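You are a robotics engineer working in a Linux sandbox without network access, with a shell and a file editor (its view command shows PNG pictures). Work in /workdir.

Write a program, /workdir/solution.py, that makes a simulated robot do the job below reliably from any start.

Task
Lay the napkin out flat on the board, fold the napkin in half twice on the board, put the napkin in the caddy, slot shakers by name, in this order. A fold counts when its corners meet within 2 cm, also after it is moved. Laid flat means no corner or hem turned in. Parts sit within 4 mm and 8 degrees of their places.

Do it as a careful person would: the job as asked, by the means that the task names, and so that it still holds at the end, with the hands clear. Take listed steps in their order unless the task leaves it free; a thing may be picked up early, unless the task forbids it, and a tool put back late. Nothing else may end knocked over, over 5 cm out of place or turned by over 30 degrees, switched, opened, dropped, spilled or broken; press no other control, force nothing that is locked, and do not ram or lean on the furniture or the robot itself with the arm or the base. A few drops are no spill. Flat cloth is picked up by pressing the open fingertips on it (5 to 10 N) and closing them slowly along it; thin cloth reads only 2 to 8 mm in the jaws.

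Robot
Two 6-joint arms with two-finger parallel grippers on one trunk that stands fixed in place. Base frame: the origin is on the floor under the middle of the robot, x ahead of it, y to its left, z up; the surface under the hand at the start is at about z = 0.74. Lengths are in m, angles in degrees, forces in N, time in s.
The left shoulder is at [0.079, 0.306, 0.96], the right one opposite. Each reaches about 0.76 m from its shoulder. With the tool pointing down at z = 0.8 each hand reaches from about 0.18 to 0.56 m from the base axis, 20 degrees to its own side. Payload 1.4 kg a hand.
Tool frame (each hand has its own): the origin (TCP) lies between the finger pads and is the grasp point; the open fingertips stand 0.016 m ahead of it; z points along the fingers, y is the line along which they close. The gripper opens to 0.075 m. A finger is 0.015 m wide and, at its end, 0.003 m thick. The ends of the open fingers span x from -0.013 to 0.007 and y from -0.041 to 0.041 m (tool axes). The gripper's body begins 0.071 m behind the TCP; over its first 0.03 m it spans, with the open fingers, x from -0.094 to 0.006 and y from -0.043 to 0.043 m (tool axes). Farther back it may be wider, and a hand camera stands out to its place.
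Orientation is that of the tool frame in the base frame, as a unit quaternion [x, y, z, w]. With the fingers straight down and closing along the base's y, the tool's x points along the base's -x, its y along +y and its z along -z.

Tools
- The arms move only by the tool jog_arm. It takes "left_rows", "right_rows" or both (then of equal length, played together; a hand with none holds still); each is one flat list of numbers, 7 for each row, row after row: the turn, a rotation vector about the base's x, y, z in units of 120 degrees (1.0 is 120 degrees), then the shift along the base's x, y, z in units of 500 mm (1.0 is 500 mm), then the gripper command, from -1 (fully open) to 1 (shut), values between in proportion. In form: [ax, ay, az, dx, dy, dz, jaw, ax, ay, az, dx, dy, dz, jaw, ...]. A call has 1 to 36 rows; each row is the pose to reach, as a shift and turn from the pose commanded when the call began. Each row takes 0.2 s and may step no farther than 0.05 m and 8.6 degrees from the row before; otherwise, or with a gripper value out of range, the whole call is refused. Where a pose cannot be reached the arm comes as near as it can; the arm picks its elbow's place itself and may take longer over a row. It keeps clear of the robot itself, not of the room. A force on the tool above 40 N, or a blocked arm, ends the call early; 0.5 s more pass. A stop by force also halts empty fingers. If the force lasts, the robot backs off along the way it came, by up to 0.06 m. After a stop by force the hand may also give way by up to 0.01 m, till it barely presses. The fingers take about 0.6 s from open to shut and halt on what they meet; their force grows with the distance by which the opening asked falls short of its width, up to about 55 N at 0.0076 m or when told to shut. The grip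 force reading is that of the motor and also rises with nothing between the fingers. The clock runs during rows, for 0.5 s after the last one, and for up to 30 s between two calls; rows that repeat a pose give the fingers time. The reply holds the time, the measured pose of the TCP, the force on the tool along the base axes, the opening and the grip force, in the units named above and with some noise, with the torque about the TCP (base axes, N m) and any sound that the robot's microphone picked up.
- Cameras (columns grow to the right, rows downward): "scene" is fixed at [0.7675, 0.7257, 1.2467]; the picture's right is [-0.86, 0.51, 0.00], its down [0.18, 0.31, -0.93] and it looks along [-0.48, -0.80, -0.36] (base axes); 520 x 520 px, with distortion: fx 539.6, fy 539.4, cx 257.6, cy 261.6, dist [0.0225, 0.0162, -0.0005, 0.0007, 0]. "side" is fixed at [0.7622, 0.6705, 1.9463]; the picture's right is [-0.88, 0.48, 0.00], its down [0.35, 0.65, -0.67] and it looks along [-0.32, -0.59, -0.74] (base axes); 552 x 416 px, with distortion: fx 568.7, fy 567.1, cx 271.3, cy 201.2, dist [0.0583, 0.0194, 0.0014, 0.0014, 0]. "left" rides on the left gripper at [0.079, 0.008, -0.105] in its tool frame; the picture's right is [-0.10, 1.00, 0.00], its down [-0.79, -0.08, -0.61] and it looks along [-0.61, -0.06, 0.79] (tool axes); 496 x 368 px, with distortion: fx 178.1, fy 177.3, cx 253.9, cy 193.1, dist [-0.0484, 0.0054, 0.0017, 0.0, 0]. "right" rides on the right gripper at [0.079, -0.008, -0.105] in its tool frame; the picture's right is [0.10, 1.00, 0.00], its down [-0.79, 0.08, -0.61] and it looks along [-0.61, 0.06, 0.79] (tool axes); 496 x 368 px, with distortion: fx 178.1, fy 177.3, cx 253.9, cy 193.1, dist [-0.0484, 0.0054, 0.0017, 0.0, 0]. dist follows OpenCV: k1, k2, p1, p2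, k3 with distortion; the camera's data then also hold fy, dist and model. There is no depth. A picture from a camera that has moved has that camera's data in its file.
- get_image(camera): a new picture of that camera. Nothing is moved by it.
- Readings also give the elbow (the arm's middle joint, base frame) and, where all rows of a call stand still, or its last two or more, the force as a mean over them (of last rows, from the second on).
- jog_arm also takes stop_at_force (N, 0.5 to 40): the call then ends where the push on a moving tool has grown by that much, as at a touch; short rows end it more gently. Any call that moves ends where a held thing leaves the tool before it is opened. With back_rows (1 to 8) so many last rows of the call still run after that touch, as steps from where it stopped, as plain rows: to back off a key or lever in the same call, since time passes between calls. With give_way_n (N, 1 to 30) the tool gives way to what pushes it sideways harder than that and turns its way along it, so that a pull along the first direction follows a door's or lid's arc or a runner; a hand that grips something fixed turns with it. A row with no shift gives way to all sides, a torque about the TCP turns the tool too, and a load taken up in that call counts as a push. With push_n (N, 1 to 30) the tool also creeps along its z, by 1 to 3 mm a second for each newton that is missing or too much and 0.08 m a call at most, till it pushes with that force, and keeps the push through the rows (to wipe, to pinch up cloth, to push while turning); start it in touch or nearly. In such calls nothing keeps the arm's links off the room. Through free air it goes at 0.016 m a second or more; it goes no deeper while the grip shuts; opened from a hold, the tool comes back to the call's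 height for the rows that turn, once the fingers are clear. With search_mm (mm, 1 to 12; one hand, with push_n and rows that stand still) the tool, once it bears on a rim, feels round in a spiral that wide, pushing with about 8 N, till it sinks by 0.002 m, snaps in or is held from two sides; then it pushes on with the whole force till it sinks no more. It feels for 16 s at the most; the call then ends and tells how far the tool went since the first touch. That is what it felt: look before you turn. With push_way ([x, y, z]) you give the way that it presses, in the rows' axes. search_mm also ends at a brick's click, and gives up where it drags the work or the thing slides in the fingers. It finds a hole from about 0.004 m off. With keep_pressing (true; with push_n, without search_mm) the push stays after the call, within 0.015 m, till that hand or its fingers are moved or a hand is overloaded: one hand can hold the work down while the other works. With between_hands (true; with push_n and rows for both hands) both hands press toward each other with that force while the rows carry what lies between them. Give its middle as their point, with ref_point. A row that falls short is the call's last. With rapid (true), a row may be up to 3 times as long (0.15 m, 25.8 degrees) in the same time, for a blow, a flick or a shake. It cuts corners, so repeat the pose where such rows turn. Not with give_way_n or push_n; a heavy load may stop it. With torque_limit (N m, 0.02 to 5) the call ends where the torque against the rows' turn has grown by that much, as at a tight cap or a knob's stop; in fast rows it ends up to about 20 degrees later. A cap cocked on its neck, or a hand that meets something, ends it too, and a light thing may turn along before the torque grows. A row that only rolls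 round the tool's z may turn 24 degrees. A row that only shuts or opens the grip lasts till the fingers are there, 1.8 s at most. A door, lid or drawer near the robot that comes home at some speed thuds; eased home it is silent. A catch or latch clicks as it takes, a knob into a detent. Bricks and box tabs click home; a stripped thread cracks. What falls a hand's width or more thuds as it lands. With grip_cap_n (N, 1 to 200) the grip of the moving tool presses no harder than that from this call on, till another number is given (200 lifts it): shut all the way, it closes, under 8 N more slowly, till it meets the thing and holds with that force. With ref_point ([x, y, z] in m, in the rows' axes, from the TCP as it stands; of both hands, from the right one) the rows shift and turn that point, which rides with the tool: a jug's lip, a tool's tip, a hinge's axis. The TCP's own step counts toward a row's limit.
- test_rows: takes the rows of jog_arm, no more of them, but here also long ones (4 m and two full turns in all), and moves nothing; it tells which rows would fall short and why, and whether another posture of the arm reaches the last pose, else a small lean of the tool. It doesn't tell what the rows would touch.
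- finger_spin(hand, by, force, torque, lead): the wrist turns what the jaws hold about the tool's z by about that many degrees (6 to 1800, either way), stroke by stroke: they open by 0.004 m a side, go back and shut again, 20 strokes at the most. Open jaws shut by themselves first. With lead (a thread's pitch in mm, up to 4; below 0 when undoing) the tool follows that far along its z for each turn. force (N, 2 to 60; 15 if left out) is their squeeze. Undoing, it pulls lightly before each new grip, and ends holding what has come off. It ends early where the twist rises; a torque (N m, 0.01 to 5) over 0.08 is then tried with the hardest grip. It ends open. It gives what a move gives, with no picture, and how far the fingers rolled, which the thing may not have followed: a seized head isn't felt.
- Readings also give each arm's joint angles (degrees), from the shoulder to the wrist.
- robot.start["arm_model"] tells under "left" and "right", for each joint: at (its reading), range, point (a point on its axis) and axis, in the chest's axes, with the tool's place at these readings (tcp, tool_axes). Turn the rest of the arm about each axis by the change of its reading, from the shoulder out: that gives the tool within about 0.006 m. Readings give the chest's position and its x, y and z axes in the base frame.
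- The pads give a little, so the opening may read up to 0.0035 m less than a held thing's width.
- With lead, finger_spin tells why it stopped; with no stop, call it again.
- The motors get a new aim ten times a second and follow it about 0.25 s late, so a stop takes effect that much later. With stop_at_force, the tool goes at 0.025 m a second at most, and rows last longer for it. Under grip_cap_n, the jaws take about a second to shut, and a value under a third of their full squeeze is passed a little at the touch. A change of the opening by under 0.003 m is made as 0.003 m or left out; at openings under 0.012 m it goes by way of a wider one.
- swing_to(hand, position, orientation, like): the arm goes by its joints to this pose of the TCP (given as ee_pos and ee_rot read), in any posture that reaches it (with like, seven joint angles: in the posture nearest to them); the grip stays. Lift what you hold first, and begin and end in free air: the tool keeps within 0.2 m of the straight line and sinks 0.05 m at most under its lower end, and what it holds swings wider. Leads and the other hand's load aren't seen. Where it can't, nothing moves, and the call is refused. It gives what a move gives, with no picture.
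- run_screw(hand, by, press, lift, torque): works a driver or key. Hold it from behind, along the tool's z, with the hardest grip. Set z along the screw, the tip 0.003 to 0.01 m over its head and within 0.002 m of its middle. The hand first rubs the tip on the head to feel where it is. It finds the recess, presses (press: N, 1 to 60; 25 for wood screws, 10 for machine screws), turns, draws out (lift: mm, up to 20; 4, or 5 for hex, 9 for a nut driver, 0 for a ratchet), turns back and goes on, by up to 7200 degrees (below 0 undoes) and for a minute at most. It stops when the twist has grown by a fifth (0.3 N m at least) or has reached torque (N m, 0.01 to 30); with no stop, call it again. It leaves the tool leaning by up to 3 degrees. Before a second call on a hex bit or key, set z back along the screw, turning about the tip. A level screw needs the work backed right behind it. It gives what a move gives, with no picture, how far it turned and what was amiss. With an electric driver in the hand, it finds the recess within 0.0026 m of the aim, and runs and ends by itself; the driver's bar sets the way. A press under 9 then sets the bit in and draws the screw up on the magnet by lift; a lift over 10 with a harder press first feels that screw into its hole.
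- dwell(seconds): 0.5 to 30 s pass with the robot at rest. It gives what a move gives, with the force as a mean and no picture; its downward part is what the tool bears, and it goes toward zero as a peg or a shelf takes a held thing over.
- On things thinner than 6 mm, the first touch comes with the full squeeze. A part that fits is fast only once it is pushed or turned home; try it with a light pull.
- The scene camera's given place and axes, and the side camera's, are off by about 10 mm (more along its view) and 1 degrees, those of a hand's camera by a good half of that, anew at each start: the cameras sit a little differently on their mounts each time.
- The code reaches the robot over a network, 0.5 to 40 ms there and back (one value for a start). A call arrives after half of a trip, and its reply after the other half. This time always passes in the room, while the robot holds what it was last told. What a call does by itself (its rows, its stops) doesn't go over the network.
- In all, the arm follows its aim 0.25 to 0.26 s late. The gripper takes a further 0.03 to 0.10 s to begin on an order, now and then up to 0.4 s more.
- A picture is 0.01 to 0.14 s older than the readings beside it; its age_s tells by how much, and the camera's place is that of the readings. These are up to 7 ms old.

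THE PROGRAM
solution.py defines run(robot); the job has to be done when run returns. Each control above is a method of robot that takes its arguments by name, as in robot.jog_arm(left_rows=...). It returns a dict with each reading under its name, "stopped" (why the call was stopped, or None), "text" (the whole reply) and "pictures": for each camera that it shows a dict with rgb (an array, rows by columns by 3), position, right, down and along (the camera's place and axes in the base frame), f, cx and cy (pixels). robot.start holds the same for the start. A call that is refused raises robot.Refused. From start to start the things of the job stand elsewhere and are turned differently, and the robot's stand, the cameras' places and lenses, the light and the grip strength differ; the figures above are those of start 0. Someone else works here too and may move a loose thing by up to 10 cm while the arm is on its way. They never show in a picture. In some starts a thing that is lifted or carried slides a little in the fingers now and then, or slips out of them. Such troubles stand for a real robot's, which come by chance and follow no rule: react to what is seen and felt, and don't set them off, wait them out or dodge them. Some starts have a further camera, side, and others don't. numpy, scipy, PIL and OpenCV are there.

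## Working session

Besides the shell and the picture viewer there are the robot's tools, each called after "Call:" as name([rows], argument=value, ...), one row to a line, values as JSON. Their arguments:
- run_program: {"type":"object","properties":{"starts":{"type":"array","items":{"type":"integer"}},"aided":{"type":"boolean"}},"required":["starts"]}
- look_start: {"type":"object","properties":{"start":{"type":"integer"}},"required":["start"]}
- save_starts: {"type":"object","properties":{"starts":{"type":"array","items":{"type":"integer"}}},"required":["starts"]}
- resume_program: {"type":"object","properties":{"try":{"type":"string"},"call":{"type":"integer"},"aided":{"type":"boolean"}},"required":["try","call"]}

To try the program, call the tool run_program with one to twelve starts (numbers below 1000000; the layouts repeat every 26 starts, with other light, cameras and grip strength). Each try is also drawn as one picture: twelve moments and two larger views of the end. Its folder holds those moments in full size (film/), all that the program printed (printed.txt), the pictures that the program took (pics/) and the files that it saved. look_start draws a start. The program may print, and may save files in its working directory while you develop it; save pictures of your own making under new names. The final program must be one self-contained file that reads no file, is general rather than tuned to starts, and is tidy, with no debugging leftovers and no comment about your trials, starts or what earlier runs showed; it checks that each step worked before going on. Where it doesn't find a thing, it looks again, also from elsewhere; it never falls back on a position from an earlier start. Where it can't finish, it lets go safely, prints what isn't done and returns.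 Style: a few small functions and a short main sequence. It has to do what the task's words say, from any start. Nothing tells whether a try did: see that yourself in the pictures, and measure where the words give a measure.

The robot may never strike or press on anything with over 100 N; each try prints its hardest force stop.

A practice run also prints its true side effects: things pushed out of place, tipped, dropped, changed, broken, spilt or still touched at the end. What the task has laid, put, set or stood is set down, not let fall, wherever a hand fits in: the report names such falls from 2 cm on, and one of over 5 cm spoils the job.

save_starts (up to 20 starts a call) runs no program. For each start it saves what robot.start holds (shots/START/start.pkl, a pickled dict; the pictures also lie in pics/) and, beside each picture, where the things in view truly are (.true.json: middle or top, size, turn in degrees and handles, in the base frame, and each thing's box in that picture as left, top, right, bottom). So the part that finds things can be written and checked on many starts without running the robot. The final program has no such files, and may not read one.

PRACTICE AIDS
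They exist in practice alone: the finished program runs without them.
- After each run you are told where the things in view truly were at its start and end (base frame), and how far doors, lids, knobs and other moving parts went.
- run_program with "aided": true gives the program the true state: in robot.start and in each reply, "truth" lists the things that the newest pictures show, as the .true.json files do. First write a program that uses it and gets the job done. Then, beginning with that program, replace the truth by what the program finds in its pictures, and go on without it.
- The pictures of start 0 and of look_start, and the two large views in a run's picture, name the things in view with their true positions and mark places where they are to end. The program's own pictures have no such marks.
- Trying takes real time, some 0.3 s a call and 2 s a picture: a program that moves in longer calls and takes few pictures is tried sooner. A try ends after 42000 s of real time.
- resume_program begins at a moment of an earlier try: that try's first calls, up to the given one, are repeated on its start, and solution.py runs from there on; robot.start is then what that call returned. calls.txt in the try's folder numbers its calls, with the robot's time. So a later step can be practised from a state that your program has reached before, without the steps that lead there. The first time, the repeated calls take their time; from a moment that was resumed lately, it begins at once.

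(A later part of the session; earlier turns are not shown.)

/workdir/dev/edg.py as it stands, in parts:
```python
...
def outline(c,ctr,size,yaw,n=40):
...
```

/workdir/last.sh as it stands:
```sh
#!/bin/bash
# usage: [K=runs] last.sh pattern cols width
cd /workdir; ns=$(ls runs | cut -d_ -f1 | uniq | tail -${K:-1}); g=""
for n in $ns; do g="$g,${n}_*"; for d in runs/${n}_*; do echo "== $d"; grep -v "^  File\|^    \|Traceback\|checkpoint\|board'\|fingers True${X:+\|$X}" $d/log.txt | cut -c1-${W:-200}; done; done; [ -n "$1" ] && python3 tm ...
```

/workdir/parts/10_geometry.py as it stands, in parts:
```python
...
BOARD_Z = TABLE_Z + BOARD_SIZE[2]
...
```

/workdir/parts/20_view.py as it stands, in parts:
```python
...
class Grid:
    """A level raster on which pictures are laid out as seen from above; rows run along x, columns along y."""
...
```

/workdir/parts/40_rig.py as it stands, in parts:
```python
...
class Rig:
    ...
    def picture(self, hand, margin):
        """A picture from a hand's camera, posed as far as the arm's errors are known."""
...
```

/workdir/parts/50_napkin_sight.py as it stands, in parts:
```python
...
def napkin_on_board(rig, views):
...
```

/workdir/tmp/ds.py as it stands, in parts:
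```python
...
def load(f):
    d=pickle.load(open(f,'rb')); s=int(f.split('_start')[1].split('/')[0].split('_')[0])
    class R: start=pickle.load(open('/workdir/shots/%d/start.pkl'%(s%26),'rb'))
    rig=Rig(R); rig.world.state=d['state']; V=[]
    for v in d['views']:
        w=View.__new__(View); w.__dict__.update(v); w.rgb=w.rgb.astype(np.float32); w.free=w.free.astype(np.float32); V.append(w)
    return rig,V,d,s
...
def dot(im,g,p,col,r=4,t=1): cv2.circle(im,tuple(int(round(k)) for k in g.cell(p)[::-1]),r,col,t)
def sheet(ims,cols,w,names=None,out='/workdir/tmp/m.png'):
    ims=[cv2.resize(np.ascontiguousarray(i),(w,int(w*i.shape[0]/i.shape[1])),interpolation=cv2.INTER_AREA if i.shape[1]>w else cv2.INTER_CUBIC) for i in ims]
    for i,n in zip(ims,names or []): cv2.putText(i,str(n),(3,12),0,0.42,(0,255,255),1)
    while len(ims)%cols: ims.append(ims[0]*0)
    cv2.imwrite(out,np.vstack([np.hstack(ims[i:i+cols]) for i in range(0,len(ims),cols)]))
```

Call:
run_program(starts=[12,4,5,9], aided=true)

```text
start 12: the program ran to its end; ended at 190 s after 105 calls; force stops 0; side effects: none; picture: runs/056_start12/film.png
truly, at the start (base frame, m): napkin middle [0.54, -0.223, 0.775], its own corners [[0.684, -0.269, 0.776], [0.621, -0.086, 0.763], [0.422, -0.236, 0.763], [0.463, -0.364, 0.763]], 44% lying open; board top [0.509, -0.205, 0.762], turned -90.0 degrees; caddy top [0.453, -0.57, 0.746], turned -90.0 degrees; cheese shaker middle [0.634, 0.085, 0.788], turned 60.0 degrees; chili shaker middle [0.331, 0.137, 0.778], turned -65.0 degrees; basil shaker middle [0.643, 0.159, 0.788], turned -4.0 degrees; garlic shaker middle [0.459, 0.07, 0.788], turned 27.0 degrees; fennel shaker middle [0.48, 0.173, 0.788], turned 136.0 degrees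; board middle [0.509, -0.205, 0.751], turned -90.0 degrees; shaker stand middle [0.537, 0.142, 0.753], turned -86.0 degrees
truly, at the end (base frame, m): napkin middle [0.464, -0.167, 0.771], its own corners [[0.379, -0.148, 0.763], [0.415, 0.001, 0.759], [0.302, -0.265, 0.772], [0.604, -0.294, 0.763]], 52% lying open; board top [0.509, -0.205, 0.762], turned -90.0 degrees; caddy top [0.453, -0.57, 0.746], turned -90.0 degrees; cheese shaker middle [0.634, 0.085, 0.788], turned 60.0 degrees; chili shaker middle [0.331, 0.137, 0.778], turned -65.0 degrees; basil shaker middle [0.643, 0.159, 0.788], turned -4.0 degrees; garlic shaker middle [0.459, 0.07, 0.788], turned 27.0 degrees; fennel shaker middle [0.48, 0.173, 0.788], turned 136.0 degrees; board middle [0.509, -0.205, 0.751], turned -90.0 degrees; caddy middle [0.489, -0.57, 0.755], turned -90.0 degrees

start 4: the program ran to its end; ended at 261 s after 126 calls; force stops 0; side effects: none; picture: runs/056_start4/film.png
truly, at the start (base frame, m): napkin middle [0.365, -0.224, 0.775], its own corners [[0.517, -0.252, 0.773], [0.435, -0.076, 0.763], [0.254, -0.25, 0.763], [0.312, -0.376, 0.763]], 46% lying open; board top [0.344, -0.21, 0.762], turned -91.0 degrees; caddy top [0.303, -0.57, 0.746], turned -90.0 degrees; cheese shaker middle [0.442, 0.068, 0.788], turned 44.0 degrees; chili shaker middle [0.285, 0.179, 0.788], turned 83.0 degrees; basil shaker middle [0.425, 0.147, 0.788], turned -63.0 degrees; garlic shaker middle [0.279, 0.035, 0.788], turned -126.0 degrees; fennel shaker middle [0.365, 0.092, 0.788], turned -17.0 degrees; board middle [0.344, -0.21, 0.751], turned -91.0 degrees; shaker stand middle [0.334, 0.11, 0.753], turned -90.0 degrees; caddy middle [0.339, -0.57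, 0.755], turned -90.0 degrees
truly, at the end (base frame, m): napkin middle [0.356, -0.187, 0.763], its own corners [[0.52, -0.352, 0.763], [0.475, -0.069, 0.763], [0.207, -0.038, 0.763], [0.206, -0.329, 0.763]], 97% lying open; board top [0.344, -0.21, 0.762], turned -91.0 degrees; caddy top [0.303, -0.57, 0.746], turned -90.0 degrees; cheese shaker middle [0.442, 0.068, 0.788], turned 44.0 degrees; chili shaker middle [0.285, 0.179, 0.788], turned 83.0 degrees; basil shaker middle [0.425, 0.147, 0.788], turned -63.0 degrees; garlic shaker middle [0.279, 0.035, 0.788], turned -126.0 degrees; fennel shaker middle [0.365, 0.092, 0.788], turned -17.0 degrees; board middle [0.344, -0.21, 0.751], turned -91.0 degrees; shaker stand middle [0.334, 0.11, 0.753], turned -90.0 degrees; caddy middle [0.339, -0.57, 0.755], turned -90.0 degrees

start 5: the program ran to its end; ended at 175 s after 97 calls; force stops 0; side effects: none; picture: runs/056_start5/film.png
truly, at the start (base frame, m): napkin middle [0.366, 0.384, 0.776], its own corners [[0.508, 0.328, 0.775], [0.465, 0.517, 0.763], [0.239, 0.374, 0.763], [0.28, 0.25, 0.763]], 43% lying open; board top [0.359, 0.344, 0.762], turned -87.0 degrees; caddy top [0.303, -0.02, 0.746], turned -90.0 degrees; cheese shaker middle [0.437, 0.629, 0.788], turned -135.0 degrees; chili shaker middle [0.246, 0.72, 0.788], turned -86.0 degrees; basil shaker middle [0.443, 0.71, 0.788], turned 69.0 degrees; garlic shaker middle [0.234, 0.647, 0.788], turned -176.0 degrees; fennel shaker middle [0.312, 0.719, 0.788], turned 149.0 degrees; caddy middle [0.339, -0.02, 0.755], turned -90.0 degrees; board middle [0.359, 0.344, 0.751], turned -87.0 degrees; shaker stand middle [0.344, 0.686, 0.753], turned -86.0 degrees
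truly, at the end (base frame, m): napkin middle [0.318, 0.24, 0.771], its own corners [[0.473, 0.266, 0.763], [0.38, 0.35, 0.766], [0.221, 0.305, 0.763], [0.201, 0.122, 0.761]], 38% lying open; board top [0.359, 0.344, 0.762], turned -87.0 degrees; caddy top [0.303, -0.02, 0.746], turned -90.0 degrees; cheese shaker middle [0.437, 0.629, 0.788], turned -135.0 degrees; chili shaker middle [0.246, 0.72, 0.788], turned -86.0 degrees; basil shaker middle [0.443, 0.71, 0.788], turned 69.0 degrees; garlic shaker middle [0.234, 0.647, 0.788], turned -176.0 degrees; fennel shaker middle [0.312, 0.719, 0.788], turned 149.0 degrees; board middle [0.359, 0.344, 0.751], turned -87.0 degrees; caddy middle [0.339, -0.02, 0.755], turned -90.0 degrees

start 9: the program ran to its end; ended at 228 s after 123 calls; force stops 0; side effects: none; picture: runs/056_start9/film.png
truly, at the start (base frame, m): napkin middle [0.436, 0.174, 0.776], its own corners [[0.573, 0.097, 0.774], [0.563, 0.211, 0.793], [0.315, 0.196, 0.763], [0.329, 0.057, 0.763]], 40% lying open; board top [0.441, 0.137, 0.762], turned -90.0 degrees; caddy top [0.403, -0.22, 0.746], turned -90.0 degrees; cheese shaker middle [0.464, 0.389, 0.788], turned -164.0 degrees; chili shaker middle [0.338, 0.529, 0.788], turned 32.0 degrees; basil shaker middle [0.505, 0.513, 0.788], turned -115.0 degrees; garlic shaker middle [0.311, 0.392, 0.788], turned -165.0 degrees; fennel shaker middle [0.425, 0.504, 0.788], turned -175.0 degrees; board middle [0.441, 0.137, 0.751], turned -90.0 degrees; shaker stand middle [0.405, 0.459, 0.753], turned -91.0 degrees; caddy middle [0.439, -0.22, 0.755], turned -90.0 degrees
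truly, at the end (base frame, m): napkin middle [0.407, 0.154, 0.764], its own corners [[0.489, -0.002, 0.772], [0.486, 0.302, 0.763], [0.465, 0.32, 0.763], [0.482, 0.004, 0.763]], 52% lying open; board top [0.441, 0.137, 0.762], turned -90.0 degrees; caddy top [0.403, -0.22, 0.746], turned -90.0 degrees; cheese shaker middle [0.464, 0.389, 0.788], turned -164.0 degrees; chili shaker middle [0.338, 0.529, 0.788], turned 32.0 degrees; basil shaker middle [0.505, 0.513, 0.788], turned -115.0 degrees; garlic shaker middle [0.311, 0.392, 0.788], turned -165.0 degrees; fennel shaker middle [0.425, 0.504, 0.788], turned -175.0 degrees; board middle [0.441, 0.137, 0.751], turned -90.0 degrees; shaker stand middle [0.405, 0.459, 0.753], turned -91.0 degrees; caddy middle [0.439, -0.22, 0.755], turned -90.0 degrees
```

```bash
cd /workdir; X="STOPPED.*held thing" ./last.sh 's*' 8 240
```

```text
== runs/056_start12
[13 16s] board off [ 17. -11.] yaw -1.8
[17 22s] @start [[173, -70, 14], [116, 115, 1], [-88, -28, 1], [-51, -157, 1]] open 0.44 err [3, 16, 11, 9]
[17 22s]   seen area 0.44 sides [255 159 253 190] blunt [0, -237, -1, 0]
[26 37s] pick True [('r', 't9', [12, -1], 0.0023)]
[34 46s] @draw_nearer [[71, 2, 13], [62, 168, 1], [-104, -14, 1], [8, -38, 1]] open 0.38 err [3, 135, 47, 9]
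[34 46s]   seen area 0.36 sides [177 179 212 157] blunt [-2, 10, -22, 3]
[40 58s] pick True [('r', 't0', [1, 6], 0.0023)]
[47 72s] @draw_nearer [[6, 34, 13], [23, 206, 0], [-119, 12, 1], [-8, -12, 1]] open 0.36 err [13, 155, 43, 3]
[47 72s]   seen area 0.34 sides [154 191 134 209] blunt [9, 10, -2, 18]
[58 88s] pick True [('l', 't30', [13, -8], 0.0017), ('r', 't0', [-1, 5], 0.0017)]
[68 111s] @shake_out [[-64, 56, 1], [111, 179, 1], [-136, 6, 1], [139, -113, 1]] open 0.44 err [42, 22, 6, 6]
[68 111s]   seen area 0.45 sides [234  95 290 278] blunt [-5, 0, 9, -6]
[74 126s] pick True [('r', 't0', [1, 0], 0.0021)]
[81 134s] @draw_apart [[-70, 41, 1], [50, 180, 1], [-146, -48, 5], [142, -100, 1]] open 0.44 err [46, 9, 5, 19]
[81 134s]   seen area 0.45 sides [326   5 287 305] blunt [-5, 3, 1, -5]
[88 151s] pick True [('r', 't6', [6, 4], 0.0023)]
[96 170s] @draw_nearer [[-124, 75, 1], [6, 203, -16], [-207, -4, 3], [96, -87, 1]] open 0.49 err [21, 49, 31, 3]
[96 170s]   seen area 0.48 sides [267  53 281 299] blunt [8, 12, 10, -2]
[102 185s] pick True [('r', 't0', [-2, 0], 0.002)]
<run_path>.Unfinished: the napkin does not lie flat

== runs/056_start4
[13 16s] board off [ 2. -2.] yaw 1.0
[17 22s] @start [[173, -40, 11], [90, 135, 1], [-90, -41, 1], [-30, -166, 1]] open 0.46 err [3, 20, 7, 6]
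[17 22s]   seen area 0.44 sides [262 156 250 191] blunt [-4, -4, 6, -1]
[25 40s] pick True [('l', 't21', [12, -15], 0.0019), ('r', 't0', [1, 1], 0.0019)]
[34 62s] @shake_out [[230, -129, -21], [228, 172, -21], [-51, 208, 0], [-74, -105, 1]] open 0.94 err [17, 3, 2, 26]
[34 62s]   seen area 0.83 sides [261 309 284 278] blunt [12, 1, 5, -2]
[45 81s] pick True [('l', 't0', [1, -12], 0.0022), ('r', 't0', [3, 6], 0.0022)]
[47 92s] right hand out of reach, approached as far as the arm can row 24 (row 24: the arm would meet the robot's body; short by 0.013 m and 0.0 degrees)
[54 102s] @shake_out [[172, -147, 1], [171, 169, 1], [-143, 174, 1], [-130, -126, 1]] open 0.97 err [1, 5, 16, 2]
[54 102s]   seen area 0.95 sides [307 286 311 314] blunt [2, 5, 2, 5]
[65 126s] pick True [('l', 't24', [25, -21], 0.0019), ('r', 't0', [1, 0], 0.0022)]
[74 148s] @shake_out [[234, -132, -21], [210, 161, -21], [-67, 193, 3], [-62, -73, 1]] open 0.96 err [16, 3, 22, 27]
[74 148s]   seen area 0.85 sides [280 286 280 291] blunt [-3, 3, -11, 1]
[83 171s] pick True [('l', 't0', [1, -10], 0.0016), ('r', 't0', [-3, 1], 0.0013)]
[85 182s] right hand out of reach, approached as far as the arm can row 24 (row 24: the arm would meet the robot's body; short by 0.01 m and 0.0 degrees)
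[92 191s] @shake_out [[201, -142, -1], [132, 147, 1], [-131, 171, 1], [-109, -87, 1]] open 0.94 err [30, 4, 23, 13]
[92 191s]   seen area 0.91 sides [277 278 304 306] blunt [-1, 9, -2, 2]
[104 208s] pick True [('l', 't21', [10, -16], 0.0026), ('r', 't0', [1, 0], 0.0019)]
[113 229s] @shake_out [[238, -133, -21], [208, 151, -14], [-16, 213, 1], [-67, -90, 1]] open 0.88 err [22, 1, 3, 26]
[113 229s]   seen area 0.76 sides [252 304 283 253] blunt [4, 2, 0, -10]
[121 246s] pick True [('l', 't0', [0, -6], 0.0016), ('r', 't0', [-2, 4], 0.0019)]
[123 257s] right hand out of reach, approached as far as the arm can row 24 (row 24: the arm would meet the robot's body; short by 0.011 m and 0.0 degrees)
<run_path>.Unfinished: the napkin does not lie flat

== runs/056_start5
[13 19s] board off [-4. -3.] yaw -2.1
[17 26s] @start [[148, -21, 13], [112, 169, 1], [-119, 34, 1], [-82, -91, 1]] open 0.43 err [3, 6, 5, 7]
[17 26s]   seen area 0.41 sides [258 135 252 188] blunt [-3, 0, 8, 5]
[23 40s] pick True [('l', 't0', [-2, -1], 0.0024)]
[30 54s] @draw_nearer [[94, -88, 11], [47, 37, 1], [-150, 27, 1], [-196, -169, -3]] open 0.45 err [3, 41, 9, 2]
[30 54s]   seen area 0.41 sides [231 162 298 131] blunt [8, -14, 47, 8]
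[36 70s] pick True [('l', 't0', [-3, -1], 0.002)]
[43 79s] @draw_nearer [[92, -125, 6], [32, -16, 1], [-108, -8, 1], [-199, -177, -20]] open 0.37 err [3, 53, 13, 1]
[43 79s]   seen area 0.34 sides [191 149 282 121] blunt [15, -2, 12, 24]
[50 95s] pick True [('l', 't0', [-4, -2], 0.0029)]
[57 103s] @draw_nearer [[94, -139, 6], [39, -38, 1], [-106, -44, 1], [-201, -195, -11]] open 0.34 err [3, 47, 24, 0]
[57 103s]   seen area 0.31 sides [252  51 277 111] blunt [35, 5, 0, 14]
[67 116s] pick True [('l', 't0', [3, 1], 0.0022)]
[74 128s] @draw_apart [[104, -131, 1], [24, 14, 1], [-129, -35, 1], [-198, -197, -5]] open 0.44 err [9, 31, 8, 16]
[74 128s]   seen area 0.42 sides [196 141 296 169] blunt [14, 2, 20, 11]
[80 139s] pick True [('l', 't0', [-1, -1], 0.0025)]
[88 148s] @draw_apart [[125, -63, 1], [19, 71, 1], [-138, -36, 1], [-153, -203, 1]] open 0.46 err [5, 25, 6, 13]
[88 148s]   seen area 0.44 sides [217 144 299 174] blunt [16, 6, 14, 8]
[94 164s] pick True [('l', 't0', [-3, 2], 0.0026)]
<run_path>.Unfinished: the napkin does not lie flat

== runs/056_start9
[13 17s] board off [2. 2.] yaw 1.1
[17 23s] @start [[133, -37, 12], [120, 77, 31], [-127, 56, 1], [-110, -82, 1]] open 0.4 err [33, 17, 6, 6]
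[17 23s]   seen area 0.41 sides [265 159 259 147] blunt [35, -79, 2, 1]
[25 39s] pick True [('l', 't0', [6, -1], 0.0024)]
[33 49s] @draw_nearer [[93, -85, 12], [61, 19, 20], [-132, 59, 1], [-162, -145, 1]] open 0.43 err [33, 75, 3, 5]
[33 49s]   seen area 0.42 sides [247 157 265 147] blunt [8, -41, 9, 4]
[39 63s] pick True [('l', 't0', [1, -3], 0.0015)]
[47 72s] @draw_apart [[104, -87, 12], [59, 84, 6], [-132, 60, 1], [-161, -145, 1]] open 0.51 err [29, 24, 3, 5]
[47 72s]   seen area 0.49 sides [202 209 274 208] blunt [15, -9, 10, 4]
[58 92s] pick True [('l', 't0', [2, -5], 0.0015), ('r', 't30', [23, 19], 0.0018)]
[67 113s] @shake_out [[135, -150, 13], [139, 141, 1], [-172, 148, 1], [-164, -163, 1]] open 0.95 err [2, 5, 3, 10]
[67 113s]   seen area 0.94 sides [305 307 299 299] blunt [1, 2, 6, 14]
[78 132s] pick True [('l', 't0', [1, -1], 0.0018), ('r', 't0', [1, 13], 0.0021)]
[86 152s] @shake_out [[138, -175, 13], [139, 121, 1], [-174, 121, 1], [-163, -180, 1]] open 0.96 err [2, 5, 2, 16]
[86 152s]   seen area 0.95 sides [306 297 298 310] blunt [2, 2, 0, 14]
[97 171s] pick True [('l', 't9', [5, -2], 0.0021), ('r', 't24', [18, 13], 0.0018)]
[105 191s] @shake_out [[152, -162, 11], [137, 128, 1], [-177, 121, 1], [-154, -190, 1]] open 0.97 err [2, 4, 1, 15]
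[105 191s]   seen area 0.96 sides [308 308 308 302] blunt [7, 3, 5, 10]
[115 211s] pick True [('l', 't0', [0, 2], 0.0021), ('r', 't0', [0, 0], 0.0021)]
[123 228s] @fold_lengthwise [[50, -138, 10], [43, 166, 1], [21, 183, 1], [43, -132, 1]] open 0.52 err [2, 128, 145, 6]
[123 228s]   seen area 0.50 sides [148 322 151 309] blunt [14, -2, 0, 6]
```

View /workdir/tmp/m.png

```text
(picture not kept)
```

```bash
cd /workdir; python3 - <<'E'
exec(open('/workdir/tmp/ds.py').read())
ims=[];names=[]
for f,k in (('056_start4/k054',3),('056_start9/k067',0),('056_start9/k086',0),('056_start4/k092',1),('056_start4/k092',3),('056_start9/k123',0)):
    rig,V,d,s=load(glob.glob('runs/'+f+'*.pkl')[0]); n=napkin_on_board(rig,V)
    for v in V:
        g=Grid(d['C'][k],(0.12,0.12),0.0004); im=np.clip(g.picture(v,BOARD_Z+.002)[0]*1.3,0,255).astype(np.uint8)[...,::-1].copy(); dot(im,g,d['C'][k],(0,255,0),6)
        for p in n.outline[::3]: dot(im,g,p,(255,0,0),1,-1)
        ims.append(im[::-1,::-1]); names.append(f[4:]+' C%d'%k)
sheet(ims,6,260,names)
E
```

```text
(no output)
```

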